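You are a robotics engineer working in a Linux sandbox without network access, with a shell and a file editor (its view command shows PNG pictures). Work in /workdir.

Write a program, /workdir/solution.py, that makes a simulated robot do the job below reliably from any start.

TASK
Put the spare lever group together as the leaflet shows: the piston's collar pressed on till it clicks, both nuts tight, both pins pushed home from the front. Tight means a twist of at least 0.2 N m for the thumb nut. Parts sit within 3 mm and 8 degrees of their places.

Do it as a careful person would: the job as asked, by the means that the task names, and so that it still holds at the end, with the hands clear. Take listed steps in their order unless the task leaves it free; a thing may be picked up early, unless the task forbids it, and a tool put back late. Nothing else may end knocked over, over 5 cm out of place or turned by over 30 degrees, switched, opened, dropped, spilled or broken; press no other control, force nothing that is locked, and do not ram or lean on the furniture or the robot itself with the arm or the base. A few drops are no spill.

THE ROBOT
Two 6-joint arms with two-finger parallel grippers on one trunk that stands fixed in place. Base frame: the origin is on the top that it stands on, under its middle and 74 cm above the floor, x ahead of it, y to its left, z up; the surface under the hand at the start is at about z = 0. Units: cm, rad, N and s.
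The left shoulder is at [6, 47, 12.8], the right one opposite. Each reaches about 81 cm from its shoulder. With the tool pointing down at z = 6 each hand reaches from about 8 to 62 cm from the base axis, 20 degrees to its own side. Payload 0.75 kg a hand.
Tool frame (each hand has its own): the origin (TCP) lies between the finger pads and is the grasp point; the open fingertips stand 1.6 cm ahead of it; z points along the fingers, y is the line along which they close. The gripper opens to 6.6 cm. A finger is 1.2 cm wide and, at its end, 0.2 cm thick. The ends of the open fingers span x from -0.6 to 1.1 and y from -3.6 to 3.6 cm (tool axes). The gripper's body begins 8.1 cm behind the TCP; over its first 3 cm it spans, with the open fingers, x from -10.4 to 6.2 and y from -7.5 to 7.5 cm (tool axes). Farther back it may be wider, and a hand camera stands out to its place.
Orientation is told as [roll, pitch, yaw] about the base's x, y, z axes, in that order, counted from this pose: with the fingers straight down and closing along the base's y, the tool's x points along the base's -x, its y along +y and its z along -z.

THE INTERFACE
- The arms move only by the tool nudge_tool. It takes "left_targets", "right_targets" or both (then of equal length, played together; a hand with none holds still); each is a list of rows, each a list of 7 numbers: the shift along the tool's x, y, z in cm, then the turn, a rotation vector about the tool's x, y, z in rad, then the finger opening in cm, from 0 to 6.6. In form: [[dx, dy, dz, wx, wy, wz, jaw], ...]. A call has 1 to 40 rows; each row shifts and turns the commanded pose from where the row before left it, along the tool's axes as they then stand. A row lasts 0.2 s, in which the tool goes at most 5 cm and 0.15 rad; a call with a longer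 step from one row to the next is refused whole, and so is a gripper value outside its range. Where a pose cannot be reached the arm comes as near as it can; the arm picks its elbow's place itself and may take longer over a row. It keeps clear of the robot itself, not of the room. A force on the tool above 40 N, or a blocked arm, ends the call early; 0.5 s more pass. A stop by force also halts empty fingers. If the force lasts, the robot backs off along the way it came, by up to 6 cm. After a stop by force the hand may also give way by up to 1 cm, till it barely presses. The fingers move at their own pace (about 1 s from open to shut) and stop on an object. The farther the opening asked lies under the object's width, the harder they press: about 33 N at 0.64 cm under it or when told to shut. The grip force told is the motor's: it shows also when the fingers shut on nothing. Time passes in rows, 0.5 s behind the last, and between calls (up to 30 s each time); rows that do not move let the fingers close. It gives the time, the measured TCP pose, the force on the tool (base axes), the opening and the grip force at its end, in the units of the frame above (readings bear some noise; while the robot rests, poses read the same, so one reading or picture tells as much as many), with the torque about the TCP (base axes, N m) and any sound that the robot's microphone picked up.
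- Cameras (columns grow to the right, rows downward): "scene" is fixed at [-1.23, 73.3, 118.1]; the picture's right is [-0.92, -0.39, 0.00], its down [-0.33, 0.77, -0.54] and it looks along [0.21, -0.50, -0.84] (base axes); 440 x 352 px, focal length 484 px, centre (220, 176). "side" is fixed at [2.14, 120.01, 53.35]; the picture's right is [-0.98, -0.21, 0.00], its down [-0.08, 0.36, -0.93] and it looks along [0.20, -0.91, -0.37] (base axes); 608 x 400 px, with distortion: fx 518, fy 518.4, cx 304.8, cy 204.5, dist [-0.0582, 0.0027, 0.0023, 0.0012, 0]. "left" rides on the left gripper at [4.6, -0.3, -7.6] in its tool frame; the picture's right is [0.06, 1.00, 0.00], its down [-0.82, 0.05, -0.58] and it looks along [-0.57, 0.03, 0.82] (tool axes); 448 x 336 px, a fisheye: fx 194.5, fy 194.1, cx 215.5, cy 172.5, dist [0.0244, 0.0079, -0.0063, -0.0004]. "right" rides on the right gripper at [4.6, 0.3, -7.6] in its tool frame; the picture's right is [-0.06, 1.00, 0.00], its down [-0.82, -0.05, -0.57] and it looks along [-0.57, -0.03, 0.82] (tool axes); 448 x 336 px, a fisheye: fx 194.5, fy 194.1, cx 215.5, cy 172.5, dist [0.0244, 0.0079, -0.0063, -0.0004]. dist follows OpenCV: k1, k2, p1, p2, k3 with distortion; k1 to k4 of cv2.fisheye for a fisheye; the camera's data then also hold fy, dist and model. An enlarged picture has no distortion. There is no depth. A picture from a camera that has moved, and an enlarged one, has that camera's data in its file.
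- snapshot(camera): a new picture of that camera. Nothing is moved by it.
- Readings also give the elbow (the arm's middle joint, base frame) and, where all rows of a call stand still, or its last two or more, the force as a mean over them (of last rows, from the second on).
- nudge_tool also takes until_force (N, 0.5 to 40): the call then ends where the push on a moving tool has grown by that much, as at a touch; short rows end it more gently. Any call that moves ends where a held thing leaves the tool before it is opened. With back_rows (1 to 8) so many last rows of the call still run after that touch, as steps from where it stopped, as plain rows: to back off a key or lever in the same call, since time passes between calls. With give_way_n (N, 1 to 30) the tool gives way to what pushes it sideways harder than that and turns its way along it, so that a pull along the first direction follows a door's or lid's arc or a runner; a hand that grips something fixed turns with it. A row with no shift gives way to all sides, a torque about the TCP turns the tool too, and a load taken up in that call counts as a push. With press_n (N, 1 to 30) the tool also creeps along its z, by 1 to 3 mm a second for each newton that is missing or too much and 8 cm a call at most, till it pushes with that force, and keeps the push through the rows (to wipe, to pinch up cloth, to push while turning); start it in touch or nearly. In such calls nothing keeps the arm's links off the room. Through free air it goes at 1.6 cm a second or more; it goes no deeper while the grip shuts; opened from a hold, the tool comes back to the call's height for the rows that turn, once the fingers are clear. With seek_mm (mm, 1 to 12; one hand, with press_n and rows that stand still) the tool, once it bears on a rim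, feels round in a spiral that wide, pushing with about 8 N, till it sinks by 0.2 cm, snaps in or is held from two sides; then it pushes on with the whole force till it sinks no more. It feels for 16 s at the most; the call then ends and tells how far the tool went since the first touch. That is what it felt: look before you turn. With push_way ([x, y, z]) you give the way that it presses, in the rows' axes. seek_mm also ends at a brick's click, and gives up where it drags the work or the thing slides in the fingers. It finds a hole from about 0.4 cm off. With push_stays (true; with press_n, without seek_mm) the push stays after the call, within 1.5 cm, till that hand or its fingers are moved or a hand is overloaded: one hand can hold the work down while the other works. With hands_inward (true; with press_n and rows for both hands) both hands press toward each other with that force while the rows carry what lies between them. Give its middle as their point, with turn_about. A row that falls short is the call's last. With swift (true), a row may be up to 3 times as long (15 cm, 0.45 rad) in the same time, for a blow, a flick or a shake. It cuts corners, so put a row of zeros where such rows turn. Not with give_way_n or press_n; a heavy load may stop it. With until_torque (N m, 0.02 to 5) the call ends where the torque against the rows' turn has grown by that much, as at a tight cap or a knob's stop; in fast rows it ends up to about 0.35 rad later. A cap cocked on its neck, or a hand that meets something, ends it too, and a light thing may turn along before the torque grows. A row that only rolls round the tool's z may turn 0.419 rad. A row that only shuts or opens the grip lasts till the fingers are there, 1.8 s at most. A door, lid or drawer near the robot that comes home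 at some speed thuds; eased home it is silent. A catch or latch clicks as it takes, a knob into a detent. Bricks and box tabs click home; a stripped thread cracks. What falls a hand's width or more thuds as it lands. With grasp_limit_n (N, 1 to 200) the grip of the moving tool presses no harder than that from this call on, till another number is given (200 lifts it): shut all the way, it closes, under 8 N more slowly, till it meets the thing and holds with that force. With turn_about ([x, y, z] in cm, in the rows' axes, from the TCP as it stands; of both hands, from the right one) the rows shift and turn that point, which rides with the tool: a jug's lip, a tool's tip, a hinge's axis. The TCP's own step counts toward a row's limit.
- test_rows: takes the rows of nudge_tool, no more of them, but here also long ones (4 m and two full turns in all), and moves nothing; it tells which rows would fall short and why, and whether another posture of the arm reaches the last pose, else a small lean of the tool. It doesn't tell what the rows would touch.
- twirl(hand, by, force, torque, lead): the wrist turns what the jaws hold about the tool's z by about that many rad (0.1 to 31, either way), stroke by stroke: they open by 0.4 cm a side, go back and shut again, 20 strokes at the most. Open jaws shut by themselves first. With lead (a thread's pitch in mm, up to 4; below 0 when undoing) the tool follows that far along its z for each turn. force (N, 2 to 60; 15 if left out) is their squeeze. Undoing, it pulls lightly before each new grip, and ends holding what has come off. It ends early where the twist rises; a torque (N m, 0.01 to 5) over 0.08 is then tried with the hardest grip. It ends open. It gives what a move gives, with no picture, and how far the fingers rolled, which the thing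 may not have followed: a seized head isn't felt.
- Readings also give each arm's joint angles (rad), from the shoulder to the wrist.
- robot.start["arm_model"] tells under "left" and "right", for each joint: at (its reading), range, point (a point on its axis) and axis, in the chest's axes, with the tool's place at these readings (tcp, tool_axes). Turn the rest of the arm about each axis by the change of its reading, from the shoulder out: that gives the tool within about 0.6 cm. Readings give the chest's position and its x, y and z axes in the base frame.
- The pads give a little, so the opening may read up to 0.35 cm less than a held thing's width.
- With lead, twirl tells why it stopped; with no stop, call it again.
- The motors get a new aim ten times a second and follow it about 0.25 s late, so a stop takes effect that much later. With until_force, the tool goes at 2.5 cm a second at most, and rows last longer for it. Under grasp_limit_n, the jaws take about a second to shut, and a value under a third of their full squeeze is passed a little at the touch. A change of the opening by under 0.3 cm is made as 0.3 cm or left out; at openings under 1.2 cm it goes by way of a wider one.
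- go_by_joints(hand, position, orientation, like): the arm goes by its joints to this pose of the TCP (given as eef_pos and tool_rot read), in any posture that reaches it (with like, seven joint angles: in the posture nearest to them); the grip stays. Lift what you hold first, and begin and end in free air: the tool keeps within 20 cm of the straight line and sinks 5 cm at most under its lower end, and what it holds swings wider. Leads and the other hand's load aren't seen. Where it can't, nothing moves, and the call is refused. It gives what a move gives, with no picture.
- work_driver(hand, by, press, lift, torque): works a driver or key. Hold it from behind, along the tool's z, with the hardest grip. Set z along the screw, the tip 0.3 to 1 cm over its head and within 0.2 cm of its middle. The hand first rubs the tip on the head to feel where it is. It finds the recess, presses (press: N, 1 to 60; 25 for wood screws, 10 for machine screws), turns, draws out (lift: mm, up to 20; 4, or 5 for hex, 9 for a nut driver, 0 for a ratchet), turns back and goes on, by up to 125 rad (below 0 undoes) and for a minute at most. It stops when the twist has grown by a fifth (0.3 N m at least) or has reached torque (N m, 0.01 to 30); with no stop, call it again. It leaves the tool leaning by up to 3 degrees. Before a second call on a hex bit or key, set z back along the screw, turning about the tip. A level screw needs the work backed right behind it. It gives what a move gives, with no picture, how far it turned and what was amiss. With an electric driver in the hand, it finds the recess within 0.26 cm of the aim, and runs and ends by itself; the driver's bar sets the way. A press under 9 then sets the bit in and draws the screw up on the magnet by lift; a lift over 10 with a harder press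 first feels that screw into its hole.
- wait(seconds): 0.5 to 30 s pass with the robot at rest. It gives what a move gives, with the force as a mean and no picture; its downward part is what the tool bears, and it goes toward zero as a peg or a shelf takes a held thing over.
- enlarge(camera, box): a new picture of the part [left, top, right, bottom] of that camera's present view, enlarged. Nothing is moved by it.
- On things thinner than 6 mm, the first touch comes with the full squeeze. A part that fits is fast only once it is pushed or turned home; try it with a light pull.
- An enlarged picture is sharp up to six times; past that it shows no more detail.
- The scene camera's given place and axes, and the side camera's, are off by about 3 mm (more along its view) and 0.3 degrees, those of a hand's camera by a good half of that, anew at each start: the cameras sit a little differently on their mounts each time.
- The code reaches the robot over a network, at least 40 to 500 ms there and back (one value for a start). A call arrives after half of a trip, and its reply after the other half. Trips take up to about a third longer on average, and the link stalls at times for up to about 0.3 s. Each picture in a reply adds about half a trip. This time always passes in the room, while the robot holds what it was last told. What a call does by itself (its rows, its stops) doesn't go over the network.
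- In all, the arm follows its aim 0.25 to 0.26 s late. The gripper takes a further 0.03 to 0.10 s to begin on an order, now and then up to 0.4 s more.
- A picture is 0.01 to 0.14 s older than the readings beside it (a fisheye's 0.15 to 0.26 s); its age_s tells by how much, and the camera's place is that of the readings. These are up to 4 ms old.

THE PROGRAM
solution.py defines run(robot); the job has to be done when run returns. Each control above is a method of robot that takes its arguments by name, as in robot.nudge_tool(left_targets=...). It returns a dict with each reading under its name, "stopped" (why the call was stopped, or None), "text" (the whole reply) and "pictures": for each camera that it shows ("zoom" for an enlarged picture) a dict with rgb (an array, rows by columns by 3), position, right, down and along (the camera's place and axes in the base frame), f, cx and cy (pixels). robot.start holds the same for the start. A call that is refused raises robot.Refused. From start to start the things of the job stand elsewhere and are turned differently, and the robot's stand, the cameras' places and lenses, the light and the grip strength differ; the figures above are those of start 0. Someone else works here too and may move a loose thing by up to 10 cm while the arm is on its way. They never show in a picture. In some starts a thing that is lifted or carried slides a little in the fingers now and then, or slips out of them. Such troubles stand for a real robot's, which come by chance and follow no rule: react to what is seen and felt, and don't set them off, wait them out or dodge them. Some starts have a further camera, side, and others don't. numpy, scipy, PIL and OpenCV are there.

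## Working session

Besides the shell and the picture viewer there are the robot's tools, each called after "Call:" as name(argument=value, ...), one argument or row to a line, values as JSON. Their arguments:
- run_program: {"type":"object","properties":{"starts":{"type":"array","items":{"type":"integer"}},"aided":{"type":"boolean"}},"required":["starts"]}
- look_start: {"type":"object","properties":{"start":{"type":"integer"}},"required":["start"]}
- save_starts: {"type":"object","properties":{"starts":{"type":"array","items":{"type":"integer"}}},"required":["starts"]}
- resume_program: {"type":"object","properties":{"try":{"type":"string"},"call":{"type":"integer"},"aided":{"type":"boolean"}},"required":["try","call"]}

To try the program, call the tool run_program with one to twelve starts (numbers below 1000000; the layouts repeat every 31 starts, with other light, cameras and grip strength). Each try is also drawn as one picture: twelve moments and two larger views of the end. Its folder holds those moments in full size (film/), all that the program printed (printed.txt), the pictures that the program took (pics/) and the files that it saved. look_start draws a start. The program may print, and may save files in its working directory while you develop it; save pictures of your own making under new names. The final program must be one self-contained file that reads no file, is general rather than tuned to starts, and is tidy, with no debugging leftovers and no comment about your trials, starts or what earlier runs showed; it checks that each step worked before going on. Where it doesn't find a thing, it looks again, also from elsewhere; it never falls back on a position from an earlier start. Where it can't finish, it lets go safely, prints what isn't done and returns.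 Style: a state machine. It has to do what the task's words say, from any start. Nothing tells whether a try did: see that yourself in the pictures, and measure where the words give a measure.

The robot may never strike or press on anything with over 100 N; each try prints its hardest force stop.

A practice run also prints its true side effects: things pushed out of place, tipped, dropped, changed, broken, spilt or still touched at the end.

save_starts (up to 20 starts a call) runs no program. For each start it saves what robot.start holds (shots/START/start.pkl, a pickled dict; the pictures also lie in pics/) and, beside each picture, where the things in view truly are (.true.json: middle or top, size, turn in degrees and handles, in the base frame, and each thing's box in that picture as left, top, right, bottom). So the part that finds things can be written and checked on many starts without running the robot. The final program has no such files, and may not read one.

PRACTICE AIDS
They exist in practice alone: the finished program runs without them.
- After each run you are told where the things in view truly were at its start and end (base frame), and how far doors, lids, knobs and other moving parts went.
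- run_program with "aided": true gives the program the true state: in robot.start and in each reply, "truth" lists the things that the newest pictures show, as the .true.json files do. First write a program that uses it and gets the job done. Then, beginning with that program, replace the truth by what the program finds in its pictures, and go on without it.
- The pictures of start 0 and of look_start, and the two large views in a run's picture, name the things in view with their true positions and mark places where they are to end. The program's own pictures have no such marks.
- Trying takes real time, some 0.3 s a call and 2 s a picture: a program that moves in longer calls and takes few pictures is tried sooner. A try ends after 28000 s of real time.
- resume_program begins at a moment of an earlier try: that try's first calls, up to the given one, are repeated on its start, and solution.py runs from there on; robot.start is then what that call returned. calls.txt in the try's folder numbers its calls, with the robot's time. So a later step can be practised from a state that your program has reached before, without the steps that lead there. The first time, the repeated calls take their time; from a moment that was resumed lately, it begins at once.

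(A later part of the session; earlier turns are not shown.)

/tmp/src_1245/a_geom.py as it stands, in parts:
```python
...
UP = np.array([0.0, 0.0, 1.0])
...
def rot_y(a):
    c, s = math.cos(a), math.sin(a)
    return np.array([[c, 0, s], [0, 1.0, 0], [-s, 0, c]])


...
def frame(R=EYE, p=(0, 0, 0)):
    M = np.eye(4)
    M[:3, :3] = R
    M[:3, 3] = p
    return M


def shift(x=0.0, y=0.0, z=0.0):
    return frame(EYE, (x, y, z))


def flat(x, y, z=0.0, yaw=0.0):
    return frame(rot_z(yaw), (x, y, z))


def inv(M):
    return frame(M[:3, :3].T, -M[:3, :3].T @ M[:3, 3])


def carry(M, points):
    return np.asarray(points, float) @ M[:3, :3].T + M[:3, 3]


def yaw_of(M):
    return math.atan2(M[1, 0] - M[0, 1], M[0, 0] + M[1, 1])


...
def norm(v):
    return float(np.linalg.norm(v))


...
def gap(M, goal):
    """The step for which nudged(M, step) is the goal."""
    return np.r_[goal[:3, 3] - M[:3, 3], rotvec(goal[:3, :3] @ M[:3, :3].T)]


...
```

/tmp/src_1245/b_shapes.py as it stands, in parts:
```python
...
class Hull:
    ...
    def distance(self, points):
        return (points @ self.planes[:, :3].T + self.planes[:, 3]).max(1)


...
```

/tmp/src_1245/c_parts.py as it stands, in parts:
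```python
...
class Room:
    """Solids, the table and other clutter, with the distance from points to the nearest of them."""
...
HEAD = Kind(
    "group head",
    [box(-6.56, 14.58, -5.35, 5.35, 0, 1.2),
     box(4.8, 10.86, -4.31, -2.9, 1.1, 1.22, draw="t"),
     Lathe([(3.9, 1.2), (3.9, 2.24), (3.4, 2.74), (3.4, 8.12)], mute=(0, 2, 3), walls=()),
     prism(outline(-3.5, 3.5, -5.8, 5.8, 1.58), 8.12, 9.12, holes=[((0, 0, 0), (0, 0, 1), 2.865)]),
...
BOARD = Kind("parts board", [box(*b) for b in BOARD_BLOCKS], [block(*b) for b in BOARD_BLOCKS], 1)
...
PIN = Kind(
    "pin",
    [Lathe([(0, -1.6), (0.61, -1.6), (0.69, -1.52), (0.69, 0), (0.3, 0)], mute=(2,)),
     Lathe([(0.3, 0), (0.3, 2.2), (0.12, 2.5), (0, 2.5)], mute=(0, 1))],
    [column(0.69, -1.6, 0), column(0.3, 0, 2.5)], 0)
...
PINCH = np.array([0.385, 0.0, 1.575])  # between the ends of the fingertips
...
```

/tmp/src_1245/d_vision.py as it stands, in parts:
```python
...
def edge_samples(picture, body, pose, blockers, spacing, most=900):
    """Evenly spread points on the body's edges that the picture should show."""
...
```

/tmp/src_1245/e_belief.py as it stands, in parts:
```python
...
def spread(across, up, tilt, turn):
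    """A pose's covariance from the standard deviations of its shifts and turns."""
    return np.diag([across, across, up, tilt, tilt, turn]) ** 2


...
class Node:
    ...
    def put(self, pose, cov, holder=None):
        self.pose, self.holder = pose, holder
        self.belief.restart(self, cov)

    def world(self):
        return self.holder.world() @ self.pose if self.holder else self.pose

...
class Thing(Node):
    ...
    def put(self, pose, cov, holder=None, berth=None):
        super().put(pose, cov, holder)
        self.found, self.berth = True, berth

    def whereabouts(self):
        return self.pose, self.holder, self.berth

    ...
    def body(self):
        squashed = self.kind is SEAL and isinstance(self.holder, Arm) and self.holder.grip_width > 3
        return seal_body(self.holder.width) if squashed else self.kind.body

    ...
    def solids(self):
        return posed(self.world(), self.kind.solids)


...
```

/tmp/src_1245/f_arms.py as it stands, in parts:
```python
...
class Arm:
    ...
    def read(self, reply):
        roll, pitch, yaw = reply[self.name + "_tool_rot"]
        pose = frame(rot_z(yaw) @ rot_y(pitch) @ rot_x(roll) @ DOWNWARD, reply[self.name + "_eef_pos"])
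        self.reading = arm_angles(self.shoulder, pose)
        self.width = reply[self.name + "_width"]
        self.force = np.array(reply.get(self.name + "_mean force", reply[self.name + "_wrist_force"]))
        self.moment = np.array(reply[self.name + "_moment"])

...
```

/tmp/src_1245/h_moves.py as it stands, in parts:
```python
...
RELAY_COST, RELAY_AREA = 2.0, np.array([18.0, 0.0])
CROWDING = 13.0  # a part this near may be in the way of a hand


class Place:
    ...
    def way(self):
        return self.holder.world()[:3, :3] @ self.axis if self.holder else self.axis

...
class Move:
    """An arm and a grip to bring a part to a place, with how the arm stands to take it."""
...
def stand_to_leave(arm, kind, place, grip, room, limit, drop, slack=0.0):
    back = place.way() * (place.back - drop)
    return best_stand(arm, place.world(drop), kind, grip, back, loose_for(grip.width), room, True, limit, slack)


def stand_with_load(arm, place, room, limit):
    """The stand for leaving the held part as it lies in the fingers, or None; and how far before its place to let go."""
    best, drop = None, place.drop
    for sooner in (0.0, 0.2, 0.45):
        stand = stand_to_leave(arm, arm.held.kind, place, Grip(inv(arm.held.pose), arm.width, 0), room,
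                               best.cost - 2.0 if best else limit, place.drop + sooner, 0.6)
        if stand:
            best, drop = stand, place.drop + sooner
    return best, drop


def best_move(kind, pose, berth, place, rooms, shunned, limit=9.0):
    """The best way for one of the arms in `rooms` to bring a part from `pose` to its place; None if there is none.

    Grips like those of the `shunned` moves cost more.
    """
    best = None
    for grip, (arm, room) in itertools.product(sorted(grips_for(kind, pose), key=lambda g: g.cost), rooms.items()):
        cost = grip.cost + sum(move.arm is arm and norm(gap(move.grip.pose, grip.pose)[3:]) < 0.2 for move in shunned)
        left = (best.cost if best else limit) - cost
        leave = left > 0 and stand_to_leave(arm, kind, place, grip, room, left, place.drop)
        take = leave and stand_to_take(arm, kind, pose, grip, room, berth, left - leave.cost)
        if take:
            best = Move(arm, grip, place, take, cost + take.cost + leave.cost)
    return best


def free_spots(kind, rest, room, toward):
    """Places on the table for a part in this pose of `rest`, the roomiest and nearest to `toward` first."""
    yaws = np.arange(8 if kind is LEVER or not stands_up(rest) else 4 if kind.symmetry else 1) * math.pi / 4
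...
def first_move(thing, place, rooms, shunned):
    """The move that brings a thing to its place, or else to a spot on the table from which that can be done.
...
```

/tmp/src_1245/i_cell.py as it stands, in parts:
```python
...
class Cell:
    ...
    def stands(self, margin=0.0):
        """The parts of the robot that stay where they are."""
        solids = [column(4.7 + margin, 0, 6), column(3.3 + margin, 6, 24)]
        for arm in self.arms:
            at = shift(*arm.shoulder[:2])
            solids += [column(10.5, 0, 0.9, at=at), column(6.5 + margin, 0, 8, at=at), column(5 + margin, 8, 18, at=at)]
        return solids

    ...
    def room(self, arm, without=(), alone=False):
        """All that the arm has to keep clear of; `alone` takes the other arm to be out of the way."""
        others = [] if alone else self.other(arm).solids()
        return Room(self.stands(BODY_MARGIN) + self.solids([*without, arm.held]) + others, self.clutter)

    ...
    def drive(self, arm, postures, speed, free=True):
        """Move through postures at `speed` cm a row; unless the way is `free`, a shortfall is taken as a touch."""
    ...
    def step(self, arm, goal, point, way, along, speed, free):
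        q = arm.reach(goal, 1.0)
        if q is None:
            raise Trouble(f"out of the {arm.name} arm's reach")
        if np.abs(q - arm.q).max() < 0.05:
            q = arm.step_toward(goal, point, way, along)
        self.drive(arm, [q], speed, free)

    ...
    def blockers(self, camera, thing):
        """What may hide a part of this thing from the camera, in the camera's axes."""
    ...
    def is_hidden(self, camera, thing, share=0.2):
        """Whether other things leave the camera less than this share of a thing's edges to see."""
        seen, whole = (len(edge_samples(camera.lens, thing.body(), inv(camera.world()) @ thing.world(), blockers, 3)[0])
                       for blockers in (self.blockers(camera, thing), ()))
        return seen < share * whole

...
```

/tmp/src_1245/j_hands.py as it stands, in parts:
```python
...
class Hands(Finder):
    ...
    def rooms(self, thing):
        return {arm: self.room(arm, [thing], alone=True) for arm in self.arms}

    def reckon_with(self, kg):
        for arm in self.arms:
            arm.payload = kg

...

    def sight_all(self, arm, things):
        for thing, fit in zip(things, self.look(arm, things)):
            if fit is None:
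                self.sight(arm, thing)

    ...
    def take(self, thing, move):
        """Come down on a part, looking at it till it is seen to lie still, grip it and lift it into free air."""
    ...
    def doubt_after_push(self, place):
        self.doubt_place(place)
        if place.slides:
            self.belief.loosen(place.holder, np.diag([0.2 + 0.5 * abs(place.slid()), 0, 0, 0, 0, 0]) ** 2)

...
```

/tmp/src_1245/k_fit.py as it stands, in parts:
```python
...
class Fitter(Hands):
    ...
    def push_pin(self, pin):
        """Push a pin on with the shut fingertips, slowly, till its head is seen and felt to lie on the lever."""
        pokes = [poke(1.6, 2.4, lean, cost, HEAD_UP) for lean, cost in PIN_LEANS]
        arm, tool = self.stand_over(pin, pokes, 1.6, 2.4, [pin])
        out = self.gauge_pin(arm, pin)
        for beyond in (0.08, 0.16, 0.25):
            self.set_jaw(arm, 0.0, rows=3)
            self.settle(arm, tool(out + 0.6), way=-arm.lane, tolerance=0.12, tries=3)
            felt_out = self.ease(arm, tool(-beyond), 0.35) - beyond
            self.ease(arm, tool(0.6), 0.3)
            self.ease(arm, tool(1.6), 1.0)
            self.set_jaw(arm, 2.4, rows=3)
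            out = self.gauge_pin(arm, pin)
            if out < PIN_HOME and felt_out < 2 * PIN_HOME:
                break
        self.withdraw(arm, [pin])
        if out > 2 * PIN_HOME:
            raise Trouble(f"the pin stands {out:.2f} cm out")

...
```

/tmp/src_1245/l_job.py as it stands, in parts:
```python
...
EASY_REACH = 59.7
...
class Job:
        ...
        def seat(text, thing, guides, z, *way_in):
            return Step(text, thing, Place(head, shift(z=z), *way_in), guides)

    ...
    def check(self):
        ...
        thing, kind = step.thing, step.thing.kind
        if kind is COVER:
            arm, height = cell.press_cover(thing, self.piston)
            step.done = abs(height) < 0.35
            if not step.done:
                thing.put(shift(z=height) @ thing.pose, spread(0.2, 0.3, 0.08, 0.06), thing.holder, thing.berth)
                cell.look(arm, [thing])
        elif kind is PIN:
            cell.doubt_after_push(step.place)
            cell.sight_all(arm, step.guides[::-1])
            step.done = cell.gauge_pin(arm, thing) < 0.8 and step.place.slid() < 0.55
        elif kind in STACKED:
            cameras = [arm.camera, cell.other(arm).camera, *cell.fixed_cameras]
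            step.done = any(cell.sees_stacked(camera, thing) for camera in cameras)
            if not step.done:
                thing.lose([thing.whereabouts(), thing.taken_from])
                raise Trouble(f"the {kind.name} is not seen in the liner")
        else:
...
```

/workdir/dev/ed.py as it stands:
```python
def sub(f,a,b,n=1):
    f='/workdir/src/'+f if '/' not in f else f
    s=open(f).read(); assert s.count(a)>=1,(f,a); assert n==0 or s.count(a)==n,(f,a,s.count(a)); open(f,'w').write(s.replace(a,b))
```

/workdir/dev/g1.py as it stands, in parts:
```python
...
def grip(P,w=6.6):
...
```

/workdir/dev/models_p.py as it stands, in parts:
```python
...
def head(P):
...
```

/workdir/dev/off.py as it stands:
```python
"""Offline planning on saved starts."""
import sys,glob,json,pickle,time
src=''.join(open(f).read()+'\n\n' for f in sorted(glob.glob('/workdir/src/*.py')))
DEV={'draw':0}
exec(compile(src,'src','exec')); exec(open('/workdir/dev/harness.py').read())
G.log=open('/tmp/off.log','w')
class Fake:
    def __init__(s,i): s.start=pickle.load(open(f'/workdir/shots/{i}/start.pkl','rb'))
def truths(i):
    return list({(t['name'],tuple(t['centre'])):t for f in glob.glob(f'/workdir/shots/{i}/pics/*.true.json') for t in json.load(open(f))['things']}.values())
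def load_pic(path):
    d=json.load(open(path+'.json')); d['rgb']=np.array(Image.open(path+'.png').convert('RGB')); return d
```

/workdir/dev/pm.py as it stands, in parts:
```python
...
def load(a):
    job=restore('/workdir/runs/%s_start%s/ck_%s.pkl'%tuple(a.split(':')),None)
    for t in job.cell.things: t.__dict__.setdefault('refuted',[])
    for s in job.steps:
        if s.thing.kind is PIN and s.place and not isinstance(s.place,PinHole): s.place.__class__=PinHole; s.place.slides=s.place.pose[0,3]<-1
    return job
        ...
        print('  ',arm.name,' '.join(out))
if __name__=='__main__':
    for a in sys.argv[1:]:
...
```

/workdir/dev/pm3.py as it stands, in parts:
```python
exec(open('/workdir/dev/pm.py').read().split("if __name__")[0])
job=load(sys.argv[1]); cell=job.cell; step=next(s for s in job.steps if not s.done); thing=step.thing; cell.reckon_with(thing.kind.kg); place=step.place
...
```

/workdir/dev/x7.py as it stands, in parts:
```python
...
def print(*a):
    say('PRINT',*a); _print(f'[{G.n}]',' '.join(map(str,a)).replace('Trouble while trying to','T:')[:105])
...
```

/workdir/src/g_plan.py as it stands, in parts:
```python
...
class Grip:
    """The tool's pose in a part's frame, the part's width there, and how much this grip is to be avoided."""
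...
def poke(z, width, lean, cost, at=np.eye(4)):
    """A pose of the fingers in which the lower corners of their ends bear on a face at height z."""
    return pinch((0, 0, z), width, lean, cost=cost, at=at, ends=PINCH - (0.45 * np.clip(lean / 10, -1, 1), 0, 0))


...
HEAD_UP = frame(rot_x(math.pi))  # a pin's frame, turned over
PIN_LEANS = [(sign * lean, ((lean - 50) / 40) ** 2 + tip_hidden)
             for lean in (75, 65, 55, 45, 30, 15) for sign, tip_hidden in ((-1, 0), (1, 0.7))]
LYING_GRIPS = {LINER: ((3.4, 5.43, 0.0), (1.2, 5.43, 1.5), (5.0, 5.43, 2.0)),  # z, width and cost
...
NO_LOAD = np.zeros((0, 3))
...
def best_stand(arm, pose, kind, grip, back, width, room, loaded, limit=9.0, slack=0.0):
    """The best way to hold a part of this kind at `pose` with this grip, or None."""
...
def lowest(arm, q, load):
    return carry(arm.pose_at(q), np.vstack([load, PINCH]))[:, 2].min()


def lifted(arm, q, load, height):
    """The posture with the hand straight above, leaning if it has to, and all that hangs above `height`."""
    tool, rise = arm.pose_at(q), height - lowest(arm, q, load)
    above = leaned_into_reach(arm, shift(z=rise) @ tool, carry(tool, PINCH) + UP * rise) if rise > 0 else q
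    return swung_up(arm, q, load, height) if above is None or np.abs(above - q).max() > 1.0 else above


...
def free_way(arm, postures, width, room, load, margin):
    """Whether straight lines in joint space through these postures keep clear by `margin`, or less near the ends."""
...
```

```bash
cd /workdir; cat > dev/pm4.py <<'E'
"""margin MC: python3 dev/pm4.py part/of steps"""
exec(open('/workdir/dev/pm.py').read().split("if __name__")[0])
cks=json.load(open('/workdir/dev/cks.json')); part,of=map(int,sys.argv[1].split('/')); steps=eval(sys.argv[2])
rng=np.random.default_rng(1)
def margin(job,n=8):
    cell=job.cell; step=next(s for s in job.steps if not s.done); thing=step.thing
    if step.action:
        if thing.kind is not PIN: return ''
        res=[]
        for arm in cell.arms:
            for lean,c in PIN_LEANS:
                g=poke(1.6,2.4,lean,c,HEAD_UP); seat=thing.berth
                st=best_stand(arm,seat.world(),PIN,g,seat.way()*1.6,2.5,cell.room(arm,[thing],alone=True),False)
                if st: res.append((st.cost+c,arm.name[0],lean))
        res.sort(); return f'push n{len(res)} '+(f'{res[0][0]:.1f}{res[0][1]}{res[0][2]}' if res else 'NONE')
    cell.reckon_with(thing.kind.kg); rooms=cell.rooms(thing); relay=''
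    move=first_move(thing,step.place,rooms,[])
    if move is None: return thing.kind.name[:5]+' NONE'
    if move.place is not step.place:
        relay='R'; move=best_move(thing.kind,move.place.pose,None,step.place,rooms,[])
    arm=move.arm; bad=0; saved=thing.whereabouts()
    for i in range(n):
        sw=(-1)**i*math.radians((1.5,3,4.5,6)[i//2]); d=rng.normal(size=3)*(0.1,0,0.1)
        pose=shift(*(PINCH+d))@frame(rot_y(sw))@shift(*-PINCH)@inv(move.grip.pose)
        thing.put(pose,spread(.1,.1,.01,.01),arm); arm.held=thing; arm.width=move.grip.width
        st,drop=stand_with_load(arm,step.place,cell.room(arm,alone=True),30.0)
        if st is None: bad+=10**(3-i//2)
    arm.held=None; thing.put(saved[0],spread(.1,.1,.01,.01),*saved[1:])
    return f'{thing.kind.name[:5]} {relay}{arm.name[0]}{move.cost:.1f}'+(f' BAD{bad:04d}' if bad else '')
if __name__=='__main__':
  for lay in range(31)[part::of]:
    out=[]
    for k in steps:
        job=load(cks[str(lay)]+f':{k:02d}'); out.append(margin(job))
    print(lay,job.head.pose[:2,3].round(0),round(math.degrees(yaw_of(job.head.pose))),' | '.join(out),flush=True)
E
(timeout 570 python3 dev/pm4.py 0/2 "[7,15,16,17,18,19]" > /tmp/a0.txt 2>&1 &) ; timeout 570 python3 dev/pm4.py 1/2 "[7,15,16,17,18,19]" > /tmp/a1.txt 2>&1; sleep 5; cat /tmp/a0.txt /tmp/a1.txt | sort -n
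```

```text
0 [27.  2.] 89 cover r2.3 | lever r0.8 | pin r0.5 | pin r1.2 | push n18 0.2l-55 | push n18 0.2r-55
1 [25. 13.] -102 cover Rl3.5 | lever r1.5 | pin r1.5 | pin r1.1 | push n18 0.2l-55 | push n15 0.2l-55
2 [32.  8.] -80 cover Rl2.0 | lever r1.8 BAD0011 | pin r0.3 | pin r0.4 | push n20 0.2r-55 | push n20 0.2r-55
3 [40. -8.] -180 cover r1.2 | lever r0.4 | pin r2.3 | pin r2.7 | push n16 0.2l-55 | push n14 0.2l-55
4 [32. 11.] -99 cover Rl1.5 | lever r2.1 | pin r0.8 | pin r0.4 | push n20 0.2l-55 | push n18 0.2l-55
5 [34. -8.] 12 cover r1.2 | lever r0.3 | pin r0.5 | pin r0.5 | push n12 0.2r-55 | push n12 0.2r-55
6 [28.  1.] -155 cover r1.2 | lever r0.4 | pin r1.7 | pin r1.6 | push n16 0.4l-55 | push n14 0.4l-55
7 [ 34. -10.] -3 cover r1.2 | lever r0.2 | pin r0.6 | pin r0.6 | push n12 0.2r-55 | push n12 0.2r-55
8 [35. -6.] -160 cover r1.2 | lever r0.1 | pin r1.1 | pin r0.6 | push n20 0.3r-65 | push n18 0.3l-45
9 [32. -3.] -84 cover r1.3 | lever r0.2 | pin r0.5 | pin r0.5 | push n18 0.2l-55 | push n20 0.2l-55
10 [37.  8.] -91 cover Rl1.5 | lever r2.3 | pin r0.3 | pin r0.3 | push n22 0.2r-55 | push n22 0.2l-55
11 [37. 10.] -93 cover Rl1.5 | lever r2.9 | pin r0.5 | pin r0.3 | push n22 0.2l-55 | push n21 0.2l-55
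12 [38. 10.] -74 cover Rl1.2 | lever Rl0.5 | pin r0.6 | pin r0.4 | push n24 0.1r-55 | push n23 0.2l-55
13 [44.  1.] -138 cover Rl2.1 | lever r1.4 | pin r1.7 | pin r0.6 | push n20 0.4l-45 | push n17 0.4l-45
14 [23. -9.] 7 cover r1.1 | lever r0.1 | pin r0.9 | pin r0.6 | push n12 0.2r-55 | push n12 0.2r-55
15 [36.  3.] -87 cover Rl1.7 | lever r1.2 | pin r0.4 | pin r0.5 | push n22 0.2r-55 | push n22 0.2r-55
16 [36. 10.] -90 cover Rl1.5 | lever r2.6 | pin r0.5 | pin r0.5 | push n22 0.2r-55 | push n21 0.2l-55
17 [23.  0.] 93 cover r1.5 | lever r0.5 | pin r0.3 | pin r0.9 | push n20 0.2l-55 | push n20 0.1r-55
18 [34.  7.] -93 cover Rl1.5 | lever r1.6 | pin r0.4 | pin r0.3 | push n22 0.2r-55 | push n20 0.2l-55
19 [32. 12.] -89 cover Rl1.6 | lever r2.5 | pin r0.8 | pin r0.7 | push n20 0.2l-55 | push n19 0.2l-55
20 [20.  8.] -75 cover r3.9 | lever r0.8 | pin r1.7 BAD0101 | pin r2.4 BAD0001 | push n7 1.0l65 | push n11 0.4l-65
21 [23. 11.] -67 cover Rl2.3 | lever r1.8 BAD0001 | pin r1.0 | pin r1.0 | push n11 0.6l-75 | push n13 0.3l-65
22 [31.  7.] -77 cover Rl1.7 | lever r1.5 | pin r0.4 BAD0001 | pin r0.4 | push n20 0.2l-55 | push n20 0.2r-55
23 [35.  3.] -83 cover Rl1.7 | lever r1.4 | pin r0.4 | pin r0.4 | push n20 0.2r-55 | push n22 0.2r-55
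24 [35.  0.] -90 cover r2.5 | lever r0.8 | pin r0.4 | pin r0.5 | push n20 0.2r-55 | push n22 0.2r-55
25 [44. -4.] 79 cover r4.0 | lever r1.4 | pin r1.8 | pin r3.1 BAD1111 | push n2 2.5r75 | push n3 1.6r65
27 [31. -1.] 177 cover r1.3 | lever r1.1 | pin Rl1.5 | pin Rl1.3 | push n12 0.2l-55 | push n12 0.2l-55
29 [31.  6.] -89 cover Rl1.9 | lever r1.0 | pin r0.4 | pin r0.4 | push n18 0.2r-55 | push n20 0.2r-55
```

```bash
cd /workdir; cat /tmp/a0.txt | tail -3; cat > dev/pm5.py <<'E'
"""random head poses: python3 dev/pm5.py first last steps"""
exec(open('/workdir/dev/pm4.py').read().split("if __name__")[0].replace("part,of=map(int,sys.argv[1].split('/')); steps=eval(sys.argv[2])",""))
def placed(job,i,M=None):
    r=np.random.default_rng(i); cell=job.cell
    room=Room(cell.stands(2.0)+[s for t in cell.things if t.kind is BOARD for s in t.solids()],cell.clutter,table=False)
    while M is None:
        M=flat(r.uniform(18,46),r.uniform(-10,24),0,r.uniform(-math.pi,math.pi))
        if min(norm((M[:3,3]-a.shoulder)[:2]) for a in cell.arms)>EASY_REACH or room.distance(carry(M,HEAD.points)+UP).min()<2.5: M=None
    job.head.pose=M; return M
if __name__=='__main__':
  for i in eval(sys.argv[1]):
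    out=[]; M=None; t0=time.process_time()
    for k in eval(sys.argv[2]):
        job=load(cks[str(i%31)]+f':{k:02d}'); M=placed(job,i,M); out.append(margin(job,4))
    print(i,M[:2,3].round(0),round(math.degrees(yaw_of(M))),' | '.join(out),f'{time.process_time()-t0:.0f}s',flush=True)
E
grep -n "class Room" -A32 src/*.py | cut -d- -f3- | head -40
(timeout 560 python3 dev/pm5.py "range(0,400,2)" "[16,17]" > /tmp/a0.txt 2>&1 &) ; timeout 560 python3 dev/pm5.py "range(1,400,2)" "[16,17]" > /tmp/a1.txt 2>&1; sleep 3; cat /tmp/a0.txt /tmp/a1.txt | wc -l; cat /tmp/a0.txt /tmp/a1.txt | sort -n | grep -E "NONE|BAD|Error|[rl][4-9]\."
```

```text
24 [35.  0.] -90 cover r2.5 | lever r0.8 | pin r0.4 | pin r0.5 | push n20 0.2r-55 | push n22 0.2r-55
26 [31.  7.] -98 cover Rl1.8 | lever r1.2 | pin r0.4 | pin r0.4 | push n20 0.2r-55 | push n20 0.2l-55
28 [20. -5.] 3 cover r1.3 | lever r0.1 | pin r0.4 | pin r0.5 | push n12 0.2r-55 | push n12 0.2r-55
src/c_parts.py:42:class Room:
    """Solids, the table and other clutter, with the distance from points to the nearest of them."""

    def __init__(self, solids, clutter=None, table=True):
        self.back = np.array([inv(at)[:3] for at, _ in solids]).reshape(-1, 3, 4)
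        self.size = np.array([size for _, size in solids]).reshape(-1, 5)
        self.clutter, self.table = clutter, table

    def distance(self, points, within=6.0):
        nearest = np.minimum(points[:, 2], within) if self.table else np.full(len(points), within)
        if self.clutter:
            nearest = np.minimum(nearest, self.clutter.distance(points))
        middle = (points.min(0) + points.max(0)) / 2
        span = norm(points.max(0) - middle) + within
        near = np.linalg.norm(np.maximum(np.abs(self.back @ np.r_[middle, 1]) - self.size[:, :3], 0), axis=1) < span
        if near.any():
            local = np.abs(self.back[near, :, :3] @ points.T + self.back[near, :, 3:])
            x, y, z, corner, hole = self.size[near].T[:, :, None]
            across = outside(local[:, 0] - x + corner, local[:, 1] - y + corner) - corner
            across = np.where(hole > 0, np.maximum(across, hole - np.hypot(local[:, 0], local[:, 1])), across)
            nearest = np.minimum(nearest, outside(across, local[:, 2] - z).min(0))
        return nearest


def outside(a, b):
    """The signed distance to the quadrant in which a and b are both below zero."""
    return np.hypot(np.maximum(a, 0), np.maximum(b, 0)) + np.minimum(np.maximum(a, b), 0)


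# ---------------------------------------------------------------- the parts, each in its own frame

class Kind:
    """A kind of part: the shapes that show, the solids to keep clear of, and its symmetry about z (0: round)."""
16
SyntaxError: unterminated string literal (detected at line 2)
SyntaxError: unterminated string literal (detected at line 2)
```

```bash
cd /workdir; python3 - <<'E'
s=open('dev/pm5.py').read().replace('.split("if __name__")[0].replace','.rsplit("if __name__",1)[0].replace'); open('dev/pm5.py','w').write(s)
E
timeout 100 python3 dev/pm5.py "range(0,2)" "[16,17]" || exit
(timeout 480 python3 dev/pm5.py "range(0,400,2)" "[16,17]" > /tmp/a0.txt 2>&1 &) ; timeout 480 python3 dev/pm5.py "range(1,400,2)" "[16,17]" > /tmp/a1.txt 2>&1; sleep 3; cat /tmp/a0.txt /tmp/a1.txt | wc -l; cat /tmp/a0.txt /tmp/a1.txt | sort -n | grep -E "NONE|BAD|Error|[rl][4-9]\."
```

```text
0 [18. 18.] 149 pin Rl0.9 | pin Rl0.9 7s
1 [32. 22.] -128 pin Rl1.1 | pin Rl1.1 6s
254
7 [24.  0.] 134 pin r3.3 | pin r3.8 BAD1100 3s
14 [41.  2.] 73 pin r0.8 | pin r3.2 BAD0100 1s
21 [40. 11.] 76 pin r0.8 | pin r2.2 BAD0100 1s
30 [25.  5.] -147 pin r4.5 | pin r2.5 3s
36 [23.  4.] 142 pin Rr6.0 | pin Rl6.8 14s
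51 [24. 17.] -102 pin r2.0 BAD0100 | pin r1.6 1s
58 [27. 20.] -92 pin r3.2 BAD1100 | pin r1.1 2s
102 [22. 10.] 117 pin r1.3 | pin r2.9 BAD0100 1s
107 [39.  7.] -152 pin Rl1.7 | pin r5.2 6s
121 [36.  0.] 117 pin Rl1.5 BAD0100 | pin Rl1.0 7s
129 [29. -2.] 143 pin Rr4.4 | pin Rr7.0 11s
149 [20. -1.] -100 pin r2.4 | pin r4.4 BAD0100 5s
175 [34.  8.] -153 pin Rl2.9 | pin r7.0 BAD1100 7s
196 [43.  4.] 82 pin r1.9 | pin r4.4 BAD0100 2s
205 [43. -2.] 116 pin Rr3.5 | pin Rl1.8 BAD0100 7s
220 [44.  1.] 94 pin Rr2.9 | pin Rl8.2 8s
240 [30.  8.] -157 pin Rl6.1 | pin Rl8.1 13s
```

```bash
cd /workdir; cp /tmp/a0.txt /tmp/b0.txt; cp /tmp/a1.txt /tmp/b1.txt; grep -n "stand_with_load" src/*.py | cut -c1-140; python3 - <<'E'
exec(open('dev/ed.py').read())
sub('g_plan.py','for lean in (75, 65, 55, 45, 30, 15) for','for lean in (80, 75, 70, 65, 60, 55, 45, 30, 15) for')
sub('h_moves.py','''CROWDING = 13.0  # a part this near may be in the way of a hand
''','''CROWDING = 13.0  # a part this near may be in the way of a hand
SWING = 0.07  # a part may come to lie so far askew between the fingers
''')
sub('h_moves.py','''def stand_with_load(arm, place, room, limit):
    """The stand for leaving the held part as it lies in the fingers, or None; and how far before its place to let go."""
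    best, drop = None, place.drop
    for sooner in (0.0, 0.2, 0.45):
        stand = stand_to_leave(arm, arm.held.kind, place, Grip(inv(arm.held.pose), arm.width, 0), room,
                               best.cost - 2.0 if best else limit, place.drop + sooner, 0.6)
        if stand:
            best, drop = stand, place.drop + sooner
    return best, drop
''','''def stand_with_load(arm, place, room, limit):
    """The stand for leaving the held part as it lies in the fingers, or None; and how far before its place to let go."""
    best, drop = None, place.drop
    for sooner in (0.0, 0.2, 0.45):
        stand = stand_to_leave(arm, arm.held.kind, place, Grip(inv(arm.held.pose), arm.width, 0), room,
                               best.cost - 2.0 if best else limit, place.drop + sooner, 0.6)
        if stand:
            best, drop = stand, place.drop + sooner
    return best, drop


def bears_swing(arm, kind, place, grip, room):
    """Whether a part can still be left at its place if it has swung a little either way in this grip."""
    swung = [Grip(grip.pose @ shift(*PINCH) @ frame(rot_y(a)) @ shift(*-PINCH), grip.width, 0) for a in (SWING, -SWING)]
    return all(any(stand_to_leave(arm, kind, place, askew, room, 30.0, place.drop + sooner, 0.6) for sooner in (0.2, 0.45))
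               for askew in swung)
''')
sub('h_moves.py','''    Grips like those of the `shunned` moves cost more.
    """''','''    Grips like those of the `shunned` moves cost more, and so do those that only just get the part to a seat.
    """''')
sub('h_moves.py','''        cost = grip.cost + sum(move.arm is arm and norm(gap(move.grip.pose, grip.pose)[3:]) < 0.2 for move in shunned)
''','''        cost = grip.cost + sum(max(0.0, 1.3 - 4 * norm(gap(move.grip.pose, grip.pose)[3:])) for move in shunned if move.arm is arm)
''')
sub('h_moves.py','''        if take:
            best = Move(arm, grip, place, take, cost + take.cost + leave.cost)
''','''        if take:
            spent = take.cost + leave.cost
            if place.holder and not bears_swing(arm, kind, place, grip, room):
                spent += min(4.0, 0.9 * (limit - cost - spent))
            if spent < left:
                best = Move(arm, grip, place, take, cost + spent)
''')
E
python3 dev/pm.py 063:211:17 055:118:17 | grep right; 
python3 dev/pm4.py 25/31 "[7,15,16,17,18,19]"; python3 dev/pm4.py 20/31 "[7,15,16,17,18,19]"
(timeout 480 python3 dev/pm5.py "[7,14,21,30,36,51,58,102,107]" "[16,17]" > /tmp/a0.txt 2>&1 &) ; timeout 480 python3 dev/pm5.py "[121,129,149,175,196,205,220,240]" "[16,17]" > /tmp/a1.txt 2>&1; sleep 3; cat /tmp/a0.txt /tmp/a1.txt
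```

```text
src/h_moves.py:87:def stand_with_load(arm, place, room, limit):
src/j_hands.py:174:        stand, drop = stand_with_load(arm, place, self.room(arm, alone=True), 30.0)
src/j_hands.py:247:                stand, drop = stand_with_load(arm, spot, room, limit)
   right -80:-/0.3 80:-/1.5 -75:-/0.2 75:5.9/0.6 -70:-/0.2 70:2.7/0.1 -65:-/0.2 65:2.1/0.2 -60:-/0.3 60:-/0.2 -55:-/0.3 55:-/0.3 -45:-/- 45:-/0.6 -30:-/- 30:-/2.6 -15:-/- 15:-/-
   right -80:-/0.3 80:-/1.5 -75:-/0.2 75:6.2/0.6 -70:-/0.2 70:2.7/0.1 -65:-/0.2 65:-/0.2 -60:-/0.3 60:-/0.2 -55:-/0.3 55:-/0.3 -45:-/- 45:-/0.6 -30:-/- 30:-/2.6 -15:-/- 15:-/-
   right -80:-/0.3 80:-/1.5 -75:-/0.2 75:6.3/0.6 -70:-/0.2 70:2.6/0.1 -65:-/0.2 65:-/0.2 -60:-/0.3 60:-/0.2 -55:-/0.3 55:-/0.3 -45:-/- 45:-/0.6 -30:-/- 30:-/2.6 -15:-/- 15:-/-
   right -80:-/0.3 80:-/1.5 -75:-/0.2 75:6.3/0.6 -70:-/0.2 70:2.6/0.1 -65:-/0.2 65:-/0.2 -60:-/0.3 60:-/0.2 -55:-/0.3 55:-/0.3 -45:-/- 45:-/0.6 -30:-/- 30:-/2.6 -15:-/- 15:-/-
25 [44. -4.] 79 cover r4.0 | lever r1.4 | pin r1.8 | pin r3.8 BAD0001 | push n6 2.2r70 | push n7 1.0r-80
20 [20.  8.] -75 cover r3.9 BAD0001 | lever r0.8 | pin r1.8 | pin r2.4 | push n14 1.0r70 | push n20 0.4l-65
7 [24.  0.] 134 pin r1.9 | pin r3.6 4s
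14 [41.  2.] 73 pin r0.8 | pin r3.5 3s
21 [40. 11.] 76 pin r0.7 | pin r3.5 3s
30 [25.  5.] -147 pin r4.0 | pin r2.5 5s
36 [23.  4.] 142 pin Rr6.0 | pin Rl6.8 18s
51 [24. 17.] -102 pin Rl4.7 | pin r1.0 6s
58 [27. 20.] -92 pin r2.8 | pin r1.1 1s
102 [22. 10.] 117 pin r1.3 | pin r3.3 4s
107 [39.  7.] -152 pin Rl1.5 | pin Rl1.6 11s
121 [36.  0.] 117 pin Rl2.1 | pin Rl1.0 11s
129 [29. -2.] 143 pin Rl5.5 | pin Rl4.3 17s
149 [20. -1.] -100 pin r2.4 | pin r2.9 4s
175 [34.  8.] -153 pin Rl2.9 | pin Rl4.7 12s
196 [43.  4.] 82 pin r1.9 | pin r4.0 3s
205 [43. -2.] 116 pin Rr4.4 | pin Rl2.7 13s
220 [44.  1.] 94 pin Rr2.9 | pin Rl8.9 BAD0100 11s
240 [30.  8.] -157 pin Rl5.8 | pin Rl5.8 16s
```

```bash
cd /workdir; python3 - <<'E'
exec(open('dev/ed.py').read())
sub('g_plan.py','for lean in (80, 75, 70,','for lean in (75, 70,')
sub('h_moves.py','''        cost = grip.cost + sum(max(0.0, 1.3 - 4 * norm(gap(move.grip.pose, grip.pose)[3:])) for move in shunned if move.arm is arm)
''','''        unlike_by = [norm(gap(move.grip.pose, grip.pose)[3:]) for move in shunned if move.arm is arm]
        cost = grip.cost + sum(max(0.0, 1.3 - 4 * turn) for turn in unlike_by)
''')
E
(timeout 480 python3 dev/pm5.py "[7,14,21,30,36,51,58,102,107]" "[16,17]" > /tmp/a0.txt 2>&1 &) ; timeout 480 python3 dev/pm5.py "[121,129,149,175,196,205,220,240]" "[16,17]" > /tmp/a1.txt 2>&1; sleep 3; cat /tmp/a0.txt /tmp/a1.txt | grep -E "NONE|BAD|Err"; python3 dev/pm4.py 25/31 "[16,17,18,19]"; grep -h "CHECKPOINT 1[56]" runs/063_start211/log.txt runs/058_start149/log.txt runs/055_start118/log.txt; cd runs/101_start1048/pics; ls *.png | sort -n | awk -F_ '$1>930 && $1<1033' | tr '\n' ' '
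```

```text
7 [24.  0.] 134 pin r3.3 | pin r7.8 BAD1100 7s
51 [24. 17.] -102 pin Rr6.0 BAD1100 | pin r1.0 6s
149 [20. -1.] -100 pin r2.4 | pin r8.4 BAD0100 6s
220 [44.  1.] 94 pin Rr2.9 | pin Rl8.9 BAD0100 11s
25 [44. -4.] 79 pin r1.8 | pin r3.8 BAD0001 | push n4 2.2r70 | push n5 1.5r60
 900 1501.0  CHECKPOINT 15 900
 931 1550.2  CHECKPOINT 16 931
1095 1625.0  CHECKPOINT 15 1095
1125 1671.8  CHECKPOINT 16 1125
 966 1582.7  CHECKPOINT 15 966
 997 1633.2  CHECKPOINT 16 997
937_zoom.png 940_right.png 942_zoom.png 944_zoom.png 953_zoom.png 956_right.png 958_zoom.png 959_zoom.png 961_zoom.png 972_zoom.png 975_zoom.png 979_zoom.png 983_zoom.png 986_right.png 988_zoom.png 989_zoom.png 991_zoom.png 992_zoom.png 1006_zoom.png 1007_zoom.png 1008_zoom.png 1009_zoom.png 1012_zoom.png 1013_zoom.png 1017_right.png 1019_zoom.png 1020_zoom.png 1022_zoom.png 
```

```bash
cd /workdir; python3 - <<'E'
exec(open('dev/ed.py').read())
sub('g_plan.py','for lean in (75, 70,','for lean in (80, 75, 70,')
sub('k_fit.py','for lean, cost in PIN_LEANS]','for lean, cost in PIN_LEANS if abs(lean) < 80]')
E
cd runs/101_start1048/pics; python3 /workdir/dev/mont.py /tmp/m.png 5 300 988_zoom.png 989_zoom.png 991_zoom.png 992_zoom.png 1006_zoom.png 1007_zoom.png 1008_zoom.png 1009_zoom.png 1012_zoom.png 1013_zoom.png; cd /workdir;  awk '{printf "%s:%s:%s ", $1,$2,substr($4,1,3)}' runs/101_start1048/calls.txt | tr ' ' '\n' | sed -n 930,970p | tr '\n' ' '; python3 dev/build.py x7.py x13.py tries=7 "among='063:211:16 058:149:16 055:118:16'" more=9
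```

```text
930:1530.9:enl 931:1532.7:nud 932:1532.9:enl 933:1533.2:enl 934:1534.8:nud 935:1535.8:nud 936:1536.9:nud 937:1537.9:nud 938:1539.0:nud 939:1540.8:nud 940:1541.9:nud 941:1542.9:nud 942:1544.4:nud 943:1546.2:nud 944:1547.1:nud 945:1548.5:nud 946:1551.0:nud 947:1551.2:enl 948:1551.6:enl 949:1552.0:enl 950:1552.3:enl 951:1554.0:nud 952:1556.4:nud 953:1556.5:enl 954:1557.0:enl 955:1558.7:nud 956:1567.5:nud 957:1569.8:nud 958:1569.9:sna 959:1572.2:nud 960:1572.4:enl 961:1572.8:enl 962:1575.2:nud 963:1575.3:enl 964:1576.5:nud 965:1578.0:nud 966:1579.8:nud 967:1581.3:nud 968:1582.1:nud 969:1583.8:nud 970:1585.0:nud 3158 lines
```

View /tmp/m.png

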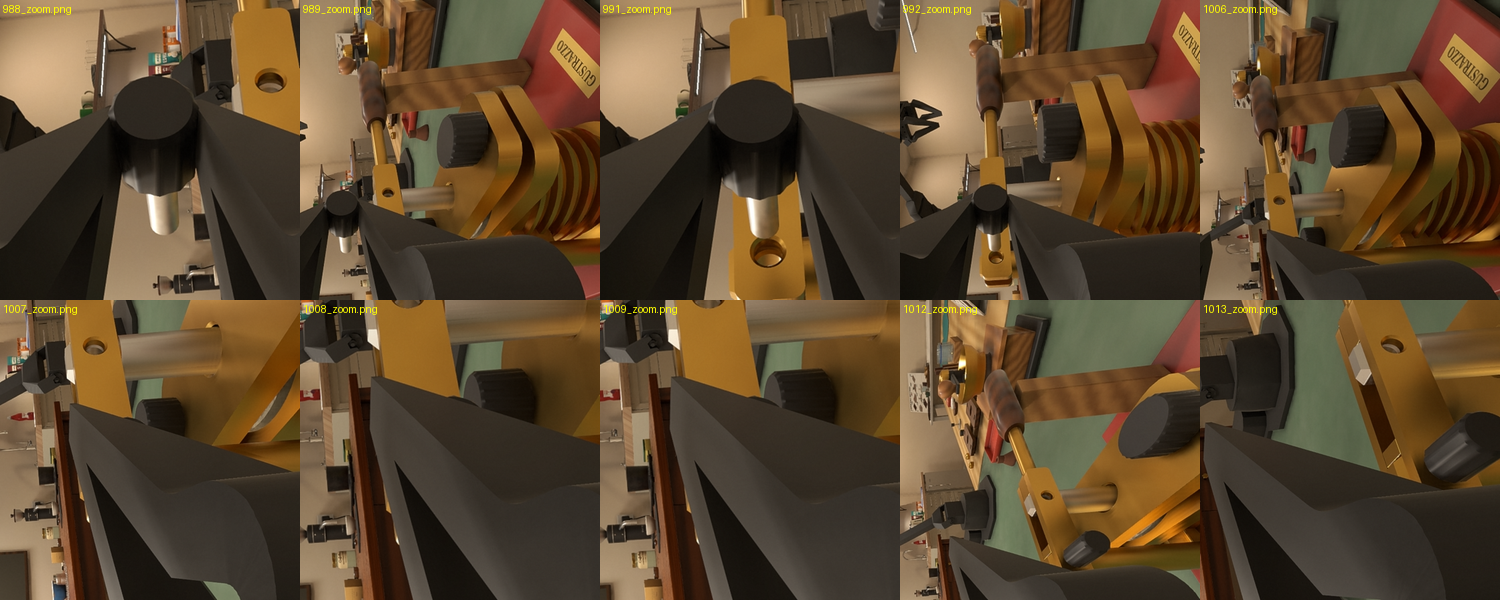

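```bash
cd /workdir; cat > /tmp/sh.py <<'E'
exec(open('/workdir/dev/pm.py').read().split("if __name__")[0])
cks=json.load(open('/workdir/dev/cks.json'))
def share(cell,camera,thing):
    a,b=(len(edge_samples(camera.lens, thing.body(), inv(camera.world()) @ thing.world(), bl, 3)[0]) for bl in (cell.blockers(camera, thing), ()))
    return a/max(b,1)
for lay in range(31):
    out=[]
    for k in (17,18):
        job=load(cks[str(lay)]+f':{k}'); cell=job.cell; arm=job.move.arm; th=job.steps[k-1].thing; s=[]
        for i in range(4):
            s.append(share(cell,arm.camera,th))
            q=lifted(arm,arm.q,NO_LOAD,lowest(arm,arm.q,NO_LOAD)+2.5); arm.reading=arm.reading+q-arm.q
        out.append(' '.join(f'{v:.2f}' for v in s))
    print(lay,' | '.join(out))
E
python3 /tmp/sh.py | paste - - 
```

```text
0 0.75 0.74 0.73 0.72 | 0.73 0.73 0.77 0.78	1 0.56 0.32 0.31 0.50 | 0.69 0.69 0.69 0.70
2 0.65 0.46 0.49 0.48 | 0.71 0.68 0.57 0.44	3 0.74 0.76 0.76 0.78 | 0.70 0.71 0.72 0.76
4 0.69 0.71 0.73 0.74 | 0.58 0.55 0.58 0.63	5 0.74 0.73 0.75 0.62 | 0.76 0.73 0.65 0.58
6 0.68 0.75 0.76 0.76 | 0.69 0.75 0.74 0.72	7 0.71 0.75 0.72 0.65 | 0.72 0.73 0.72 0.72
8 0.69 0.72 0.73 0.69 | 0.71 0.73 0.73 0.76	9 0.72 0.66 0.58 0.50 | 0.72 0.70 0.71 0.73
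10 0.71 0.74 0.74 0.75 | 0.67 0.51 0.44 0.40	11 0.72 0.71 0.73 0.72 | 0.69 0.73 0.75 0.75
12 0.70 0.69 0.69 0.70 | 0.73 0.58 0.65 0.66	13 0.74 0.76 0.76 0.79 | 0.68 0.72 0.71 0.74
14 0.76 0.77 0.79 0.80 | 0.76 0.77 0.78 0.80	15 0.61 0.48 0.52 0.51 | 0.73 0.75 0.75 0.73
16 0.66 0.74 0.74 0.75 | 0.68 0.53 0.52 0.55	17 0.63 0.48 0.43 0.39 | 0.70 0.71 0.73 0.75
18 0.61 0.73 0.76 0.77 | 0.68 0.51 0.49 0.48	19 0.69 0.71 0.69 0.70 | 0.74 0.73 0.71 0.72
20 0.66 0.66 0.65 0.67 | 0.65 0.65 0.63 0.74	21 0.67 0.68 0.67 0.65 | 0.62 0.65 0.67 0.75
22 0.68 0.50 0.56 0.61 | 0.65 0.53 0.52 0.55	23 0.71 0.51 0.54 0.48 | 0.71 0.66 0.58 0.54
24 0.64 0.56 0.58 0.57 | 0.73 0.71 0.71 0.73	25 0.39 0.53 0.51 0.59 | 0.32 0.41 0.49 0.62
26 0.55 0.63 0.73 0.76 | 0.62 0.45 0.45 0.52	27 0.72 0.78 0.79 0.80 | 0.62 0.65 0.73 0.75
28 0.71 0.76 0.76 0.79 | 0.72 0.74 0.73 0.72	29 0.67 0.60 0.67 0.60 | 0.72 0.69 0.61 0.58
30 0.76 0.76 0.78 0.77 | 0.72 0.71 0.71 0.71	
```

```bash
cd /workdir; python3 - <<'E'
exec(open('dev/ed.py').read())
sub('j_hands.py','''    def sight_all(self, arm, things):
''','''    def uncover(self, arm, thing):
        """Lift the empty hand, which is in free air, till its fingers no longer hide a thing from its camera."""
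        for _ in range(3):
            above = lifted(arm, arm.q, NO_LOAD, lowest(arm, arm.q, NO_LOAD) + 2.5)
            if self.is_hidden(arm.camera, thing, 0.45) and free_way(arm, [arm.q, above], arm.width, self.room(arm), NO_LOAD, 1.5):
                self.drive(arm, [above], 1.0)

    def sight_all(self, arm, things):
''')
sub('l_job.py','''            cell.doubt_after_push(step.place)
            cell.sight_all(''','''            cell.uncover(arm, thing)
            cell.doubt_after_push(step.place)
            cell.sight_all(''')
E
awk 'length>130' src/*.py; python3 dev/build.py x7.py x13.py tries=7 "among='063:211:16 058:149:16 055:118:16'" more=9
```

```text
3166 lines
```

Call:
resume_program(
  try="063_start211",
  call=931,
  aided=true,
)

```text
start 211: the program ran to its end; ended at 2451 s after 816 calls; force stops 0; side effects: none; picture: runs/102_start211/film.png
truly, at the start (base frame, cm): spare group head middle [46.1, 2.4, 7.9], turned 91.0 degrees; cylinder liner middle [30.1, -3.8, 3.2], turned 19.0 degrees; piston middle [45.8, 25.0, 6.4], turned -109.0 degrees; piston seal middle [23.2, 25.9, 0.4], turned 177.0 degrees; piston seal middle [20.9, 3.6, 0.4], turned 124.0 degrees; spacer ring middle [43.3, 17.8, 0.4], turned 10.0 degrees; cylinder cover middle [24.6, -28.6, 2.3], turned -60.0 degrees; hand lever middle [37.8, -28.6, 3.9], turned -60.0 degrees; cross pin middle [31.8, -35.4, 3.4], turned -60.0 degrees; cross pin middle [34.3, -39.7, 3.4], turned -60.0 degrees; piston collar middle [34.4, 13.0, 0.8], turned 103.0 degrees; thumb nut middle [23.0, -39.9, 1.6], turned -60.0 degrees; thumb nut middle [26.0, -45.1, 1.6], turned -60.0 degrees; crank nut middle [41.6, 43.4, 16.3], turned -90.0 degrees; mill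 hopper middle [41.6, 43.4, 11.5], turned -90.0 degrees; mill crank middle [41.6, 39.2, 16.3], turned -90.0 degrees
truly, at the end (base frame, cm): spare group head middle [44.1, -0.2, 7.9], turned 79.0 degrees; piston middle [43.3, -4.1, 9.4], turned 78.0 degrees; cylinder cover middle [43.4, -4.1, 10.1], turned 79.0 degrees; hand lever middle [44.3, 1.2, 14.8], turned 79.0 degrees; thumb nut middle [38.8, -3.3, 11.4], turned 83.0 degrees; thumb nut middle [47.9, -5.0, 11.4], turned 103.0 degrees; crank nut middle [41.6, 43.4, 16.3], turned -90.0 degrees; mill crank middle [41.6, 39.2, 16.3], turned -90.0 degrees; mill hopper middle [41.6, 43.4, 11.5], turned -90.0 degrees; ring burr middle [41.6, 43.4, 8.0], turned -90.0 degrees; cone burr middle [41.6, 43.4, 8.6], turned -90.0 degrees; scrap tray middle [26.6, 50.4, 1.0], turned -90.0 degrees; worn cone burr middle [27.6, 36.4, 2.0], turned -90.0 degrees; coffee mill middle [41.6, 43.4, 8.2], turned -90.0 degrees; parts board middle [30.0, -33.1, 2.4], turned -60.0 degrees; valve needle middle [36.1, 68.1, 5.8], turned -90.0 degrees
[1049] T: put a pin in: the pin is not where it was
[1154] T: put a pin in: not found: pin
[1274] T: put a pin in: not found: pin
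[1393] T: put a pin in: not found: pin
[1510] T: put a pin in: not found: pin
[1626] T: put a pin in: not found: pin
[1745] T: put a pin in: not found: pin
[1747] Not done: put a pin in; push a pin home; push a pin home
calls 1747 t 2450.8 real 1331 cpu 159
```

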